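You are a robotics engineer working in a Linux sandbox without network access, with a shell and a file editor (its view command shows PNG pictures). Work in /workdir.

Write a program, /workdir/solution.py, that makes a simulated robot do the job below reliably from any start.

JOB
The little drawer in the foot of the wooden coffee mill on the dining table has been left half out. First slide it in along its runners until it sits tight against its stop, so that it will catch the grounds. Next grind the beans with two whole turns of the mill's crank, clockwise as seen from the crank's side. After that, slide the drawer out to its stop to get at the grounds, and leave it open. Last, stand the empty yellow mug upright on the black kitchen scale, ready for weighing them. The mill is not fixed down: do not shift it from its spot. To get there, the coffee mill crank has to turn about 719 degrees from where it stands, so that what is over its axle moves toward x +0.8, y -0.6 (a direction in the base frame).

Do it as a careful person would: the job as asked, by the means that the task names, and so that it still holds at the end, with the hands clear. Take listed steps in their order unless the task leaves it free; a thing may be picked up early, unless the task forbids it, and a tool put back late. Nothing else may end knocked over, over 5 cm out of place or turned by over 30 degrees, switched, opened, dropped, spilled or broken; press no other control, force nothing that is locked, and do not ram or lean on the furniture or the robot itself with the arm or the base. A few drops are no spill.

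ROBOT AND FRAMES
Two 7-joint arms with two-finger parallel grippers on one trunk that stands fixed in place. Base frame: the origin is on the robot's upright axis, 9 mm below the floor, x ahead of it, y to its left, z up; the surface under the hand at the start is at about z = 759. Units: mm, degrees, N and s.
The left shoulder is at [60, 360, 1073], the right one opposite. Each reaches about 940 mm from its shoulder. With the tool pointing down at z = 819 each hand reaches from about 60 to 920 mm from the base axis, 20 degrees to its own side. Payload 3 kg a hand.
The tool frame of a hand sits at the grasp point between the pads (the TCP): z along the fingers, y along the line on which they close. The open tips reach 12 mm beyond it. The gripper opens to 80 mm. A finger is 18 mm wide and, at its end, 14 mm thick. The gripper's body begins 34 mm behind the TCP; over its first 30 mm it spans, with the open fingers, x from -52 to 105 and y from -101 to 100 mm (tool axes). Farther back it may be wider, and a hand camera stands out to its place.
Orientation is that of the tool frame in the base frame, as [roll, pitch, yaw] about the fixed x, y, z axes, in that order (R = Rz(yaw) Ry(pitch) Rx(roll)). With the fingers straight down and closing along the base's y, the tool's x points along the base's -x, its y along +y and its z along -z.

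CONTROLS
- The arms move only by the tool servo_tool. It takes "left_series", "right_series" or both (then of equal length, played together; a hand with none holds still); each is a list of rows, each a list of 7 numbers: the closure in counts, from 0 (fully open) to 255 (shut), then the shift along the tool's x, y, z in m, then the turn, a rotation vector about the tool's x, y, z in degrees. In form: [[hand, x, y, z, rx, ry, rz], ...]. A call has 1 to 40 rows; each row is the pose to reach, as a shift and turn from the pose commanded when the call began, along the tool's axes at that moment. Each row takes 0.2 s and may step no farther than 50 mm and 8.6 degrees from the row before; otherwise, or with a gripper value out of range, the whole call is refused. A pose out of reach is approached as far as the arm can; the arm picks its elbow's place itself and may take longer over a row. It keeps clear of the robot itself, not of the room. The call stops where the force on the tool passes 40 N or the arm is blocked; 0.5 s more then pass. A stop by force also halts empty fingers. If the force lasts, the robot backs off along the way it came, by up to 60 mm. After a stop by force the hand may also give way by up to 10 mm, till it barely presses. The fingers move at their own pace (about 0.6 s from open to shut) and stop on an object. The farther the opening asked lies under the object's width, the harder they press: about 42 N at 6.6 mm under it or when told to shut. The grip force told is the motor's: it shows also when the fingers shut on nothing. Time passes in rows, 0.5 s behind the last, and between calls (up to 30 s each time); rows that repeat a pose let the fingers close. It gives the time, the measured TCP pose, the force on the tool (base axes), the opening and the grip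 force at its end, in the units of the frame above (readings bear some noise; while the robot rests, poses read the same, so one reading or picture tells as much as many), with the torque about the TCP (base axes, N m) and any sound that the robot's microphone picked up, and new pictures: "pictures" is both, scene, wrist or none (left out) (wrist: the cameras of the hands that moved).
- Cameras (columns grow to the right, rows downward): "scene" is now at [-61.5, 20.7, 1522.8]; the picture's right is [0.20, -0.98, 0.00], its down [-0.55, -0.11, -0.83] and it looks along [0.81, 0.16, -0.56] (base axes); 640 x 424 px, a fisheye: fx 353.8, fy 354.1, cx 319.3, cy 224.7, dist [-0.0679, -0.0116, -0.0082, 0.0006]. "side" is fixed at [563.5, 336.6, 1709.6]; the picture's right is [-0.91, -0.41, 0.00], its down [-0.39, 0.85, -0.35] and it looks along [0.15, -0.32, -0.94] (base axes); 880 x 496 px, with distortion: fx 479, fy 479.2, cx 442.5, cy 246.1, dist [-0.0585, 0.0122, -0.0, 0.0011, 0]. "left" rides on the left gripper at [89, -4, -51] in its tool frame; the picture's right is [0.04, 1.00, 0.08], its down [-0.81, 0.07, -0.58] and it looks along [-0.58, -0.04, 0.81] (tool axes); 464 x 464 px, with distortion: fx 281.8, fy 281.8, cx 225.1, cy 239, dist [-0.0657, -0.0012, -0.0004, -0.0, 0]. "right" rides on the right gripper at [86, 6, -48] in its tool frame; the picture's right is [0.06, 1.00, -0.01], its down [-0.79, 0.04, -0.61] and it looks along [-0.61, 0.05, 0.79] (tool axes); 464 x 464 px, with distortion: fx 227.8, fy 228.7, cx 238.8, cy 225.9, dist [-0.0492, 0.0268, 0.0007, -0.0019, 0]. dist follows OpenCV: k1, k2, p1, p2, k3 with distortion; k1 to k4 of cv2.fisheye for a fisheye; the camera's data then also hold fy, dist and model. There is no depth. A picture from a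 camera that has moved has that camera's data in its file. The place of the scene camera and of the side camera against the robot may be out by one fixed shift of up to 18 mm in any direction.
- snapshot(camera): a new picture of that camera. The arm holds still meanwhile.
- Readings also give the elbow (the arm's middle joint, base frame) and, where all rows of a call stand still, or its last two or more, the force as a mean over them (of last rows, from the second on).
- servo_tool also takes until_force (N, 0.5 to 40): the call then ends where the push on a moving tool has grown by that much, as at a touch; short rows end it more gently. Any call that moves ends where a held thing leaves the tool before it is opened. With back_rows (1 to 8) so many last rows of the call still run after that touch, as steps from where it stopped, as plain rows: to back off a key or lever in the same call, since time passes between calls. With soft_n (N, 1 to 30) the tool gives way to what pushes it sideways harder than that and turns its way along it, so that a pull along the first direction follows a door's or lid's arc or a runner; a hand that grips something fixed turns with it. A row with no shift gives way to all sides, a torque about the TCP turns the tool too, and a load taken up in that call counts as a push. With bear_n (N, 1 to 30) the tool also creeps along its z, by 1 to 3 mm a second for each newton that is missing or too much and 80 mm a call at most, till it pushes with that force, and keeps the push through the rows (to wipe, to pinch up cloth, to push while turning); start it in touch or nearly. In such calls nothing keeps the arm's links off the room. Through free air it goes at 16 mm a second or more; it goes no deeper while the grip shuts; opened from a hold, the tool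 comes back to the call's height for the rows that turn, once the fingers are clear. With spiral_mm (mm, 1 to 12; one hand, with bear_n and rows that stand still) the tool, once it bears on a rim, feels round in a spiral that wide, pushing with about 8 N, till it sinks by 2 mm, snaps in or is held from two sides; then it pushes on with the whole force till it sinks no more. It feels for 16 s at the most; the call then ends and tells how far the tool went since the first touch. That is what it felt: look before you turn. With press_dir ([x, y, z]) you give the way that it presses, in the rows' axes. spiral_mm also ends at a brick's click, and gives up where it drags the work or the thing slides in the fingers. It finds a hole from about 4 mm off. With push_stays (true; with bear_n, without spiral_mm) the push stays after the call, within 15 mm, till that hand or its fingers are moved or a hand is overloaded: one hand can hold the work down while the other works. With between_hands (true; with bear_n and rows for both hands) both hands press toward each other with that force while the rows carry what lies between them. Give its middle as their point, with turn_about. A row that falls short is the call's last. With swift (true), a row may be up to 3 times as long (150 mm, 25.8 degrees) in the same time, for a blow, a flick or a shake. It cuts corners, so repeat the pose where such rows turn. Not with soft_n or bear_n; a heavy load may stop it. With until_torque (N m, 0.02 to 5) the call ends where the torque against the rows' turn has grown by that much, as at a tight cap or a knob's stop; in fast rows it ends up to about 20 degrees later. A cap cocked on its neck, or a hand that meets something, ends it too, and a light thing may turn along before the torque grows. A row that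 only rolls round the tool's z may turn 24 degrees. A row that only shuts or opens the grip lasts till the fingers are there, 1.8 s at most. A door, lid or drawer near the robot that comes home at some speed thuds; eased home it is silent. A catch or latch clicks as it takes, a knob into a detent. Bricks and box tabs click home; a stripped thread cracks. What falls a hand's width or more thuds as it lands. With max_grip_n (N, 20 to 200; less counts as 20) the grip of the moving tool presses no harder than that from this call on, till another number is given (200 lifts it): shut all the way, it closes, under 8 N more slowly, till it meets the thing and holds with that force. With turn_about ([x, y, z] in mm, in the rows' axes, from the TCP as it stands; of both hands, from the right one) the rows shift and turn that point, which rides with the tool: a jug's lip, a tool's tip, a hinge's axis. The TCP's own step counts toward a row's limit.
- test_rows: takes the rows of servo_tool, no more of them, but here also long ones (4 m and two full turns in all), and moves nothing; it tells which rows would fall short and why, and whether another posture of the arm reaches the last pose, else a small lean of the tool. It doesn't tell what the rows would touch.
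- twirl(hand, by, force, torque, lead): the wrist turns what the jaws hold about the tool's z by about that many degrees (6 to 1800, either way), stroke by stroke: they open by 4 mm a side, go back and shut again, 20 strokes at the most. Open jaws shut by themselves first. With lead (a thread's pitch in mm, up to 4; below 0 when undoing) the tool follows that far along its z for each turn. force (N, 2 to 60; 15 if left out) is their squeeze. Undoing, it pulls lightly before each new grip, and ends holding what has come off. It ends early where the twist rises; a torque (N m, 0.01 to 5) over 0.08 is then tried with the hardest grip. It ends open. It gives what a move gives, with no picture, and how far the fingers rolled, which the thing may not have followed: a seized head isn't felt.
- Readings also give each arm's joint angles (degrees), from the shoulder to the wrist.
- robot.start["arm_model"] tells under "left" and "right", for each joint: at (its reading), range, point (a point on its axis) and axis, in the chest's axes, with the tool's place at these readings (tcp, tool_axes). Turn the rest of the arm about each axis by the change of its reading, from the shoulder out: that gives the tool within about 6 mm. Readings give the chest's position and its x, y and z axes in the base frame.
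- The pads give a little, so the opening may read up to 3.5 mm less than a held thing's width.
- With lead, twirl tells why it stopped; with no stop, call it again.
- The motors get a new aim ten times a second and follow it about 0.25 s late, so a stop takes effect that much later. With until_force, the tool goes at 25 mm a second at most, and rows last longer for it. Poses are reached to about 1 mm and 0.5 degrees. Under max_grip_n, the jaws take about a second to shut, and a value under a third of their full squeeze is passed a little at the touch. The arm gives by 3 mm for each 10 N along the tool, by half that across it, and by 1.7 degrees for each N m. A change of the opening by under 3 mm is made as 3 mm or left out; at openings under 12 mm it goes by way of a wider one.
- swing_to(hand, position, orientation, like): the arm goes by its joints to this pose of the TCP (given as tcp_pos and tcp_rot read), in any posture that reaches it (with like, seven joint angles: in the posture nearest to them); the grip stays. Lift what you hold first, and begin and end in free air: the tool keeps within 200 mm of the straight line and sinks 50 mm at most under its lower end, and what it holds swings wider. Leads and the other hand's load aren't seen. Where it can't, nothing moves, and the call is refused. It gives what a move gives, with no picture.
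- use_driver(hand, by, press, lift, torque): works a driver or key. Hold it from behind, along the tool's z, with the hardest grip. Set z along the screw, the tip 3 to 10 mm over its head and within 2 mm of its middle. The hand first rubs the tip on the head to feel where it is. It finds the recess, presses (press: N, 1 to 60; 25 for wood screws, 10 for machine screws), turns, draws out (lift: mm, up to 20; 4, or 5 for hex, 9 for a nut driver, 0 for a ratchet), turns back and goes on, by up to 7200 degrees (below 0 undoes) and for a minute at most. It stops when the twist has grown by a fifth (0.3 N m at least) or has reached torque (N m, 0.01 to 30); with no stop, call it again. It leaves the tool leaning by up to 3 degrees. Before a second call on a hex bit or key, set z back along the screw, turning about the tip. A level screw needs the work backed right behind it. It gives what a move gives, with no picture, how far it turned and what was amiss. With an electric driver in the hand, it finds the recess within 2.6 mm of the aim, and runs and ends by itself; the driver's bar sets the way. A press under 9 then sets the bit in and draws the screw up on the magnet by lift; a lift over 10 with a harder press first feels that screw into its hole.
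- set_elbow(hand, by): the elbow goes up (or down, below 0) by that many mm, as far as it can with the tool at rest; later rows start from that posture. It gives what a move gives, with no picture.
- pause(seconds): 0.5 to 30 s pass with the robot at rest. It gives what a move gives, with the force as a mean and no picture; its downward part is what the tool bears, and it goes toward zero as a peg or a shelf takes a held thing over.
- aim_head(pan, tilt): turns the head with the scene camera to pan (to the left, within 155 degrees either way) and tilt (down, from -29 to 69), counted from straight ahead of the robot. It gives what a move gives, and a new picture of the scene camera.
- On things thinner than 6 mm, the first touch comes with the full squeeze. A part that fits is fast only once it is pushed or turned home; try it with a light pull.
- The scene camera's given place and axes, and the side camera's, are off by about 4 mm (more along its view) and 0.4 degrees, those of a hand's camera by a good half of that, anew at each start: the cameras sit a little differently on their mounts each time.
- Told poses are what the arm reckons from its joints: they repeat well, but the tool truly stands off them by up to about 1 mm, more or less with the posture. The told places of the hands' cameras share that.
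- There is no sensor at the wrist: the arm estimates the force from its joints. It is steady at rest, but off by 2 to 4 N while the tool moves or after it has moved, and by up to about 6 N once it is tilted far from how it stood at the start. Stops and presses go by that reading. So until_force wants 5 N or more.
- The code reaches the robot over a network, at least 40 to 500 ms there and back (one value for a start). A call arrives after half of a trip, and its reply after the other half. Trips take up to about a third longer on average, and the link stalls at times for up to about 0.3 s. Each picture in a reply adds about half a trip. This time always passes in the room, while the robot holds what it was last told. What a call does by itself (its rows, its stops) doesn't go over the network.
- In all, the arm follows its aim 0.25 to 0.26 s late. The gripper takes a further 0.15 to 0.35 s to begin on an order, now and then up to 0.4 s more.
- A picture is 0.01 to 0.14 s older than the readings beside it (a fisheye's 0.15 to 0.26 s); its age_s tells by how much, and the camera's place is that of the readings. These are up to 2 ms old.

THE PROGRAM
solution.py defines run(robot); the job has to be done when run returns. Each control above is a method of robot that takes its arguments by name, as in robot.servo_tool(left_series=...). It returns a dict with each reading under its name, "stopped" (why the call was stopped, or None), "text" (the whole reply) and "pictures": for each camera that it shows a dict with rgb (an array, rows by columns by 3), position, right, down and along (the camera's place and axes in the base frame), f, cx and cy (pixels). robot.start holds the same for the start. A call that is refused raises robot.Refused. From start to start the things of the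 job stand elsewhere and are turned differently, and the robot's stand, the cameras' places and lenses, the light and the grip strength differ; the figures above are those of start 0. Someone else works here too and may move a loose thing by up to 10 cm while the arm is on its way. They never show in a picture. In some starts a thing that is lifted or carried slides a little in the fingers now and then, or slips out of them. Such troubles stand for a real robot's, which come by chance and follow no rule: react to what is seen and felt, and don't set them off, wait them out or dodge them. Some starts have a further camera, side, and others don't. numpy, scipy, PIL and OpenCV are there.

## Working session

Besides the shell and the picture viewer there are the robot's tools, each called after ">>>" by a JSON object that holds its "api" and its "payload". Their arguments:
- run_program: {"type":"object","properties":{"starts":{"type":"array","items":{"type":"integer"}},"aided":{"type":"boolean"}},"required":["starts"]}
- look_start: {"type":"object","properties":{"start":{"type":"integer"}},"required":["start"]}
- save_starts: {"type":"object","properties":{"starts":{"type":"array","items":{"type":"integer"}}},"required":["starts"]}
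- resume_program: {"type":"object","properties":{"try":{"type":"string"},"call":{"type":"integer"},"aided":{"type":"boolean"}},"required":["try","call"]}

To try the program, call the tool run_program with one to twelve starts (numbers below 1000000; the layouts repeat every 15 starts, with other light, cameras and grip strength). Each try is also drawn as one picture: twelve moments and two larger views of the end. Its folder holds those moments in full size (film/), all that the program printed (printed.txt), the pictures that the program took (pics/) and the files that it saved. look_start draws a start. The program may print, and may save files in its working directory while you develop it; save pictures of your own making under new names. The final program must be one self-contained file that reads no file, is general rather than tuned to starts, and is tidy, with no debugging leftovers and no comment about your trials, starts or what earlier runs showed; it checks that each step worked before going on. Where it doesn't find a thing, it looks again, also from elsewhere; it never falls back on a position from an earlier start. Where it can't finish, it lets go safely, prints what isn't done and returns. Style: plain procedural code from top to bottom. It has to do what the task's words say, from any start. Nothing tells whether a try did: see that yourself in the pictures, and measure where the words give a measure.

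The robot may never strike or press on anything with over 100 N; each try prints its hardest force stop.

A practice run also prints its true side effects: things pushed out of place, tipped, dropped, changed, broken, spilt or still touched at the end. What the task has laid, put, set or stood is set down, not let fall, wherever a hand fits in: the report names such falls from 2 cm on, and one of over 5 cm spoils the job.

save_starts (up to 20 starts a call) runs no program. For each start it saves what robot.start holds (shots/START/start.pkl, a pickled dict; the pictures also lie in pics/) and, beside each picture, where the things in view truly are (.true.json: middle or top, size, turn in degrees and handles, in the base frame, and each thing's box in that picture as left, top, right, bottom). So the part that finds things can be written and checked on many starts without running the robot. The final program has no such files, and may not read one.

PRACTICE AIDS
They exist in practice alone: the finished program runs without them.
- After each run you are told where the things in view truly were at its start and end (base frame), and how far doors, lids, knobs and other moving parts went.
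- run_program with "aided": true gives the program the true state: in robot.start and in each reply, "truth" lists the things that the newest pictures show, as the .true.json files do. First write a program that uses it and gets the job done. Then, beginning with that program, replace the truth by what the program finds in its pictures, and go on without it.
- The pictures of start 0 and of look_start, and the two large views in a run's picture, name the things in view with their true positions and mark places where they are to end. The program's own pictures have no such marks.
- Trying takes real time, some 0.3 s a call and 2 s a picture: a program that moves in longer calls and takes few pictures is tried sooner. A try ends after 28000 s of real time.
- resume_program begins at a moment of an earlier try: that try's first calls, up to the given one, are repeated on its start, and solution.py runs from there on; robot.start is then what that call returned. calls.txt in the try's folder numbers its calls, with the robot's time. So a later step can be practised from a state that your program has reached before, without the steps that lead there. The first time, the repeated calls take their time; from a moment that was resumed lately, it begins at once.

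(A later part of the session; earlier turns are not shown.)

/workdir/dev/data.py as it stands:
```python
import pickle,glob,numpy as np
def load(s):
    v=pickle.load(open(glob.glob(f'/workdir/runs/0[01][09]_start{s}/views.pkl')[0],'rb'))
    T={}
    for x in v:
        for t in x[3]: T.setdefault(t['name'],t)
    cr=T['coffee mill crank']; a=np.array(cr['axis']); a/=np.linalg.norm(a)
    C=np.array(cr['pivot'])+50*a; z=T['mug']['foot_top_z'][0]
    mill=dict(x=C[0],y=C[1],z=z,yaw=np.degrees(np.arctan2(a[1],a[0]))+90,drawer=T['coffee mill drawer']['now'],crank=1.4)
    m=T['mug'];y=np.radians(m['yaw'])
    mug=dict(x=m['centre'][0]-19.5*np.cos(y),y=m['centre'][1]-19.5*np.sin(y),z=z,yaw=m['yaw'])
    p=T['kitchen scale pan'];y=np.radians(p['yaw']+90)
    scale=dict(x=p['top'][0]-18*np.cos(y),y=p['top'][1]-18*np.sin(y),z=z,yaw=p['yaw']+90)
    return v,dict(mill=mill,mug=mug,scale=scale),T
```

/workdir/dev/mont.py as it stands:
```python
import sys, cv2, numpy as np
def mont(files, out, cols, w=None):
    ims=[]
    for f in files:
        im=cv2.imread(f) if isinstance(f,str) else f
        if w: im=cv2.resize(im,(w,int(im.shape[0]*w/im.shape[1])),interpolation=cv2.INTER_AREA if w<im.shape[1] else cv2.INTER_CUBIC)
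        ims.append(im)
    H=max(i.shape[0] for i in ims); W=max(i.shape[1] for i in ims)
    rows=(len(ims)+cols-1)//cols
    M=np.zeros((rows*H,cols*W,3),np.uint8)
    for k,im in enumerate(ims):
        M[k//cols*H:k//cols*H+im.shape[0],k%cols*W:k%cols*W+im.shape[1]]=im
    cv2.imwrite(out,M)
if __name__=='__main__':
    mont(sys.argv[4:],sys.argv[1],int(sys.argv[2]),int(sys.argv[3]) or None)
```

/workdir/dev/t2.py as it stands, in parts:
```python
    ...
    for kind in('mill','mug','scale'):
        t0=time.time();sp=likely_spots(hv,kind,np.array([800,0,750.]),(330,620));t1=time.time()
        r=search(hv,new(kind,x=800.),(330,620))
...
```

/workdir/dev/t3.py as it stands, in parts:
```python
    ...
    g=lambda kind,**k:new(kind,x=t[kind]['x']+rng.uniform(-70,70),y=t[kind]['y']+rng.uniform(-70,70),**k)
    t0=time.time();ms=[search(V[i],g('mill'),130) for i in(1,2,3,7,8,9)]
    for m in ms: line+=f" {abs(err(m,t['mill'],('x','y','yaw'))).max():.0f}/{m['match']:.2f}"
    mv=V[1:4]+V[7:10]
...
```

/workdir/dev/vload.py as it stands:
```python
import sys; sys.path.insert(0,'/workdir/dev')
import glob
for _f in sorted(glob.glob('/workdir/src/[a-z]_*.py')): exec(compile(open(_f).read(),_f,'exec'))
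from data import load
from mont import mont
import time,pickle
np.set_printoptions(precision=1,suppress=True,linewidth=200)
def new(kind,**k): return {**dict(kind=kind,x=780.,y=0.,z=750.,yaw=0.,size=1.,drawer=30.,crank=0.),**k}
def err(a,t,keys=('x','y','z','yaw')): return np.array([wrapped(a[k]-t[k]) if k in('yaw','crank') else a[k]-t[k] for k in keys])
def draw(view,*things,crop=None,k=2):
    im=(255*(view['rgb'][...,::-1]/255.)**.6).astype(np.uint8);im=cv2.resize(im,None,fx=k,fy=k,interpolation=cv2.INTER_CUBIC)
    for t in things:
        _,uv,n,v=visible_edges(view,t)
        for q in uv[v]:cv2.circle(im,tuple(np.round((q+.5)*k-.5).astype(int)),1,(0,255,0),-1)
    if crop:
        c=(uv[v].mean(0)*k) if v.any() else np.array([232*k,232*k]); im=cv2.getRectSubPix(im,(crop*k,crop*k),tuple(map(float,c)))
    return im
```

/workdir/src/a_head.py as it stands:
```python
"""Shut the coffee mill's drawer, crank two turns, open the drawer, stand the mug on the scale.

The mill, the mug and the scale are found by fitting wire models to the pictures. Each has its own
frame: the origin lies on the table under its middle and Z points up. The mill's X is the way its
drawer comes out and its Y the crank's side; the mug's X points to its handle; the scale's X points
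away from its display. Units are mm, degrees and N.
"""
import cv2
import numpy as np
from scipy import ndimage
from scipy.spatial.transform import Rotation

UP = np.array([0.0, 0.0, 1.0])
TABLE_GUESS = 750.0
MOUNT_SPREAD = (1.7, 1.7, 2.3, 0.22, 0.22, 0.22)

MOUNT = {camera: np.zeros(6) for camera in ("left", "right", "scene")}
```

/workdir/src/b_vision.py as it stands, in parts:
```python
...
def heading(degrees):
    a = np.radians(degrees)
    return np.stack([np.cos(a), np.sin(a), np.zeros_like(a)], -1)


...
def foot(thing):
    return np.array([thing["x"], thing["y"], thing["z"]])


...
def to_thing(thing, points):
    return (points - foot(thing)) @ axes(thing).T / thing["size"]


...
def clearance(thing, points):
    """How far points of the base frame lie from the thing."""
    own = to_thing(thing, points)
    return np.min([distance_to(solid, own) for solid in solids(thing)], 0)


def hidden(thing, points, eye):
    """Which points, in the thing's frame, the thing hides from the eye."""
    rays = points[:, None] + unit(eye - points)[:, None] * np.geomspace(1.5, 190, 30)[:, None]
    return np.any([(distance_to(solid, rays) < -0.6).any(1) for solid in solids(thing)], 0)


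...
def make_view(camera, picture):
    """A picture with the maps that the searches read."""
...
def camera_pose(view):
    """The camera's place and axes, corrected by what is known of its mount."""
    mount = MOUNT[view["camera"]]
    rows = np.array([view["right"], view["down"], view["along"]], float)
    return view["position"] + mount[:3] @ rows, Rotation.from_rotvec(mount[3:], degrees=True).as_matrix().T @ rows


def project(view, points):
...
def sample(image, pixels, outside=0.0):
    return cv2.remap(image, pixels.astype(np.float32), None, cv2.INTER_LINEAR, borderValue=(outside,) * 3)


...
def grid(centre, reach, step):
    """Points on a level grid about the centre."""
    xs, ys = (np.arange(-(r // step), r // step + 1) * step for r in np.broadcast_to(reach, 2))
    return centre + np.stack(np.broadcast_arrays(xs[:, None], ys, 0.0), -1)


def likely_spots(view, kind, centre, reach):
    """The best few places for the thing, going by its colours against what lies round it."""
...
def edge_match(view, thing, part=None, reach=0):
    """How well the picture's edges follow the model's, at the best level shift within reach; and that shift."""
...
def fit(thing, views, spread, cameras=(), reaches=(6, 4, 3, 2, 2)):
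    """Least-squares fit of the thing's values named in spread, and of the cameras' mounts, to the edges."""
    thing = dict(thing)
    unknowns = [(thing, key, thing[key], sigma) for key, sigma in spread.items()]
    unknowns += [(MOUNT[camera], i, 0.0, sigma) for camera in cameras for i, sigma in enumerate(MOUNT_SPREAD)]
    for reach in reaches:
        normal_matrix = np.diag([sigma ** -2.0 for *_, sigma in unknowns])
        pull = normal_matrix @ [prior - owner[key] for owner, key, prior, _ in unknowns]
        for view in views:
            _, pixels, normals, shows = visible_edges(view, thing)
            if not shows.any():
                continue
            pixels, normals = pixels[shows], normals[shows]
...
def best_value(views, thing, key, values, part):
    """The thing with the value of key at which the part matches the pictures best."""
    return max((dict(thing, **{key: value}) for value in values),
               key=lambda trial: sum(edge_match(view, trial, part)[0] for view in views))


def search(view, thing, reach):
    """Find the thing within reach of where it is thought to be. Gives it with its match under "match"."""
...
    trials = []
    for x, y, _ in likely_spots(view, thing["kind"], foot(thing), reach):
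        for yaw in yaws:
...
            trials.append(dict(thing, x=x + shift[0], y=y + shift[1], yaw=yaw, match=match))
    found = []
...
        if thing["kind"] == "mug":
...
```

```bash
cd /workdir; python3 - <<'E'
s=open('src/b_vision.py').read()
a=s.index('def search(')
s=s[:a]+'''def search(view, thing, reach):
    """Find the thing within reach of where it is thought to be. Gives it with its match under "match"."""
    yaws = np.arange(0, 360, 30 if thing["kind"] == "mug" else 7.5)
    trials = []
    for x, y, _ in likely_spots(view, thing["kind"], foot(thing), reach):
        for yaw in yaws:
            match, shift = edge_match(view, dict(thing, x=x, y=y, yaw=yaw), reach=20 if thing["kind"] == "mug" else 50)
            trials.append(dict(thing, x=x + shift[0], y=y + shift[1], yaw=yaw, match=match))
    found = []
    for trial in [thing] + sorted(trials, key=lambda t: -t["match"])[:8]:
        trial = fit(trial, [view], dict(x=20, y=20, yaw=10), reaches=(6, 4, 3, 2))
        if thing["kind"] == "mug":
            trial = best_value([view], trial, "yaw", np.arange(0, 360, 6.0), "handle")
        found.append(dict(trial, match=edge_match(view, trial)[0]))
    return max(found, key=lambda t: t["match"])
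'''
open('src/b_vision.py','w').write(s)
s=open('dev/t3.py').read()
s=s.replace("    hs=[round","    #").replace("    sp=likely","    #").replace("    line+=f'{hs} {sp[:2]}'\n","")
s=s.replace("for i in(1,7)]","for i in(1,2,3,7,8,9)]").replace("""line+=f" {err(m,t['mill'],('x','y','yaw'))} {m['match']:.2f}\"""","""line+=f" {abs(err(m,t['mill'],('x','y','yaw'))).max():.0f}/{m['match']:.2f}\"""")
open('dev/t3.py','w').write(s)
E
python3 dev/t3.py
```

```text
15  3/0.42 5/0.36 6/0.34 7/0.18 7/0.23 175/0.21 -> [-0.5  0.1  1.1  0.1 -0.1  0.  99.8] 14s | [  0.7  -0.  -10. ] 0.59 | [0.7 0.  2. ] 0.57 | [-0.6 -1.  -0.1] 0.71
16  5/0.32 4/0.26 94/0.22 2/0.38 2/0.28 5/0.22 -> [ -0.6  -0.2  -0.9  -0.3  -0.5   0.2 100.1] 13s | [ 1.2 -1.2 -1. ] 0.62 | [ 0.4 -0.7 -1. ] 0.63 | [-0.7 -0.8 -0.2] 0.74
17  1/0.49 1/0.48 1/0.51 3/0.54 4/0.47 4/0.57 -> [ 0.5  0.5  3.4 -0.  -0.3  0.  99.1] 13s | [ 0.6 -2.1 -3. ] 0.63 | [ 0.2 -3.4 -3. ] 0.57 | [ 0.7  0.1 -0.3] 0.73
18  3/0.49 4/0.40 5/0.39 3/0.47 3/0.44 5/0.44 -> [ 0.4 -0.4  1.7  0.2  0.1  0.5 99.8] 12s | [ 1.8 -1.4  2. ] 0.60 | [ 1.5 -0.5  2. ] 0.59 | [ 0.8 -0.3 -0.3] 0.75
19  2/0.47 2/0.50 89/0.44 6/0.32 176/0.26 5/0.29 -> [ 0.5  0.1  0.7 -0.4 -0.3  0.6 99.5] 15s | [-0.8 -1.1  8. ] 0.59 | [ -1.3  -1.3 -10. ] 0.58 | [-0.1  0.2 -0.1] 0.76
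20  4/0.41 3/0.36 3/0.40 2/0.31 5/0.32 179/0.34 -> [  0.7  -0.    1.4   0.2  -0.1   0.5 100. ] 13s | [1.5 0.3 3. ] 0.61 | [ 1.6 -0.   3. ] 0.59 | [ 0.   0.1 -0.3] 0.78
21  2/0.39 5/0.26 9/0.24 8/0.41 7/0.43 12/0.33 -> [-0.9  0.1  1.6 -0.2 -0.4  0.  99.7] 13s | [-0.7  0.3 -2. ] 0.56 | [-0.   0.9 -2. ] 0.51 | [-1.  -0.4 -0.7] 0.73
22  2/0.52 2/0.46 3/0.49 3/0.43 5/0.37 177/0.27 -> [-0.8  0.4  0.5  0.1 -0.4 -0.8 99.5] 13s | [-0.6 -0.2  1. ] 0.65 | [-0.6 -0.5  1. ] 0.63 | [-1.2 -1.1  0. ] 0.69
23  5/0.37 180/0.26 90/0.27 2/0.35 180/0.27 3/0.28 -> [  0.7  -0.2  -1.4  -0.1   0.3   0.9 100.7] 13s | [ 1.8 -1.   0. ] 0.60 | [-0.  -0.7 -6. ] 0.59 | [-1.1  0.4 -0.7] 0.76
24  4/0.35 180/0.21 11/0.18 5/0.25 4/0.25 4/0.28 -> [  1.    0.1  -0.2  -0.2   0.6   0.5 100.5] 13s | [0.9 0.3 0. ] 0.64 | [0.6 1.4 0. ] 0.59 | [  10.2    2.5 -179.7] 0.35
25  1/0.50 4/0.43 89/0.39 2/0.41 1/0.40 3/0.47 -> [ 0.5  0.3  1.4 -0.1  0.3  0.4 99.6] 13s | [0.5 0.2 2. ] 0.67 | [0.  0.3 2. ] 0.62 | [-0.6 -0.2 -0.4] 0.76
26  2/0.34 2/0.32 8/0.22 3/0.45 2/0.30 4/0.30 -> [ 1.5  0.5  0.9 -0.   0.   0.1 99.2] 13s | [ 1.8 -0.1  0. ] 0.60 | [ 1.8 -1.   0. ] 0.61 | [1.5 1.1 0. ] 0.72
27  3/0.45 4/0.38 88/0.31 6/0.43 5/0.34 6/0.33 -> [ 1.  -0.3  1.9 -0.2  0.1  0.2 99.4] 13s | [ 1.  -2.2 -1. ] 0.62 | [ 1.1 -2.1 -1. ] 0.63 | [ 0.  -0.3 -0.5] 0.77
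28  4/0.48 3/0.41 5/0.39 8/0.40 8/0.31 10/0.30 -> [-1.3  1.4 -3.9  0.   0.5  0.1 99.6] 12s | [-1.3  0.   0. ] 0.64 | [-0.9  0.8  0. ] 0.62 | [-1.4 -1.4 -0.6] 0.71
29  1/0.51 3/0.42 3/0.47 3/0.52 2/0.47 3/0.56 -> [  0.2  -0.3  -0.1   0.1  -0.5   0.1 100.7] 14s | [-0.2 -0.4 -2. ] 0.59 | [-0.9  0.  -2. ] 0.51 | [ 0.  -1.   0.2] 0.75
[-0.22 -0.89  1.13 -0.06 -0.06  0.42 99.59] [1.46 1.27 1.95 0.3  1.36 0.95 0.66]
[ 0.2   0.13  0.54 -0.05 -0.05  0.23 99.81] [0.79 0.45 1.65 0.18 0.37 0.37 0.48]
```

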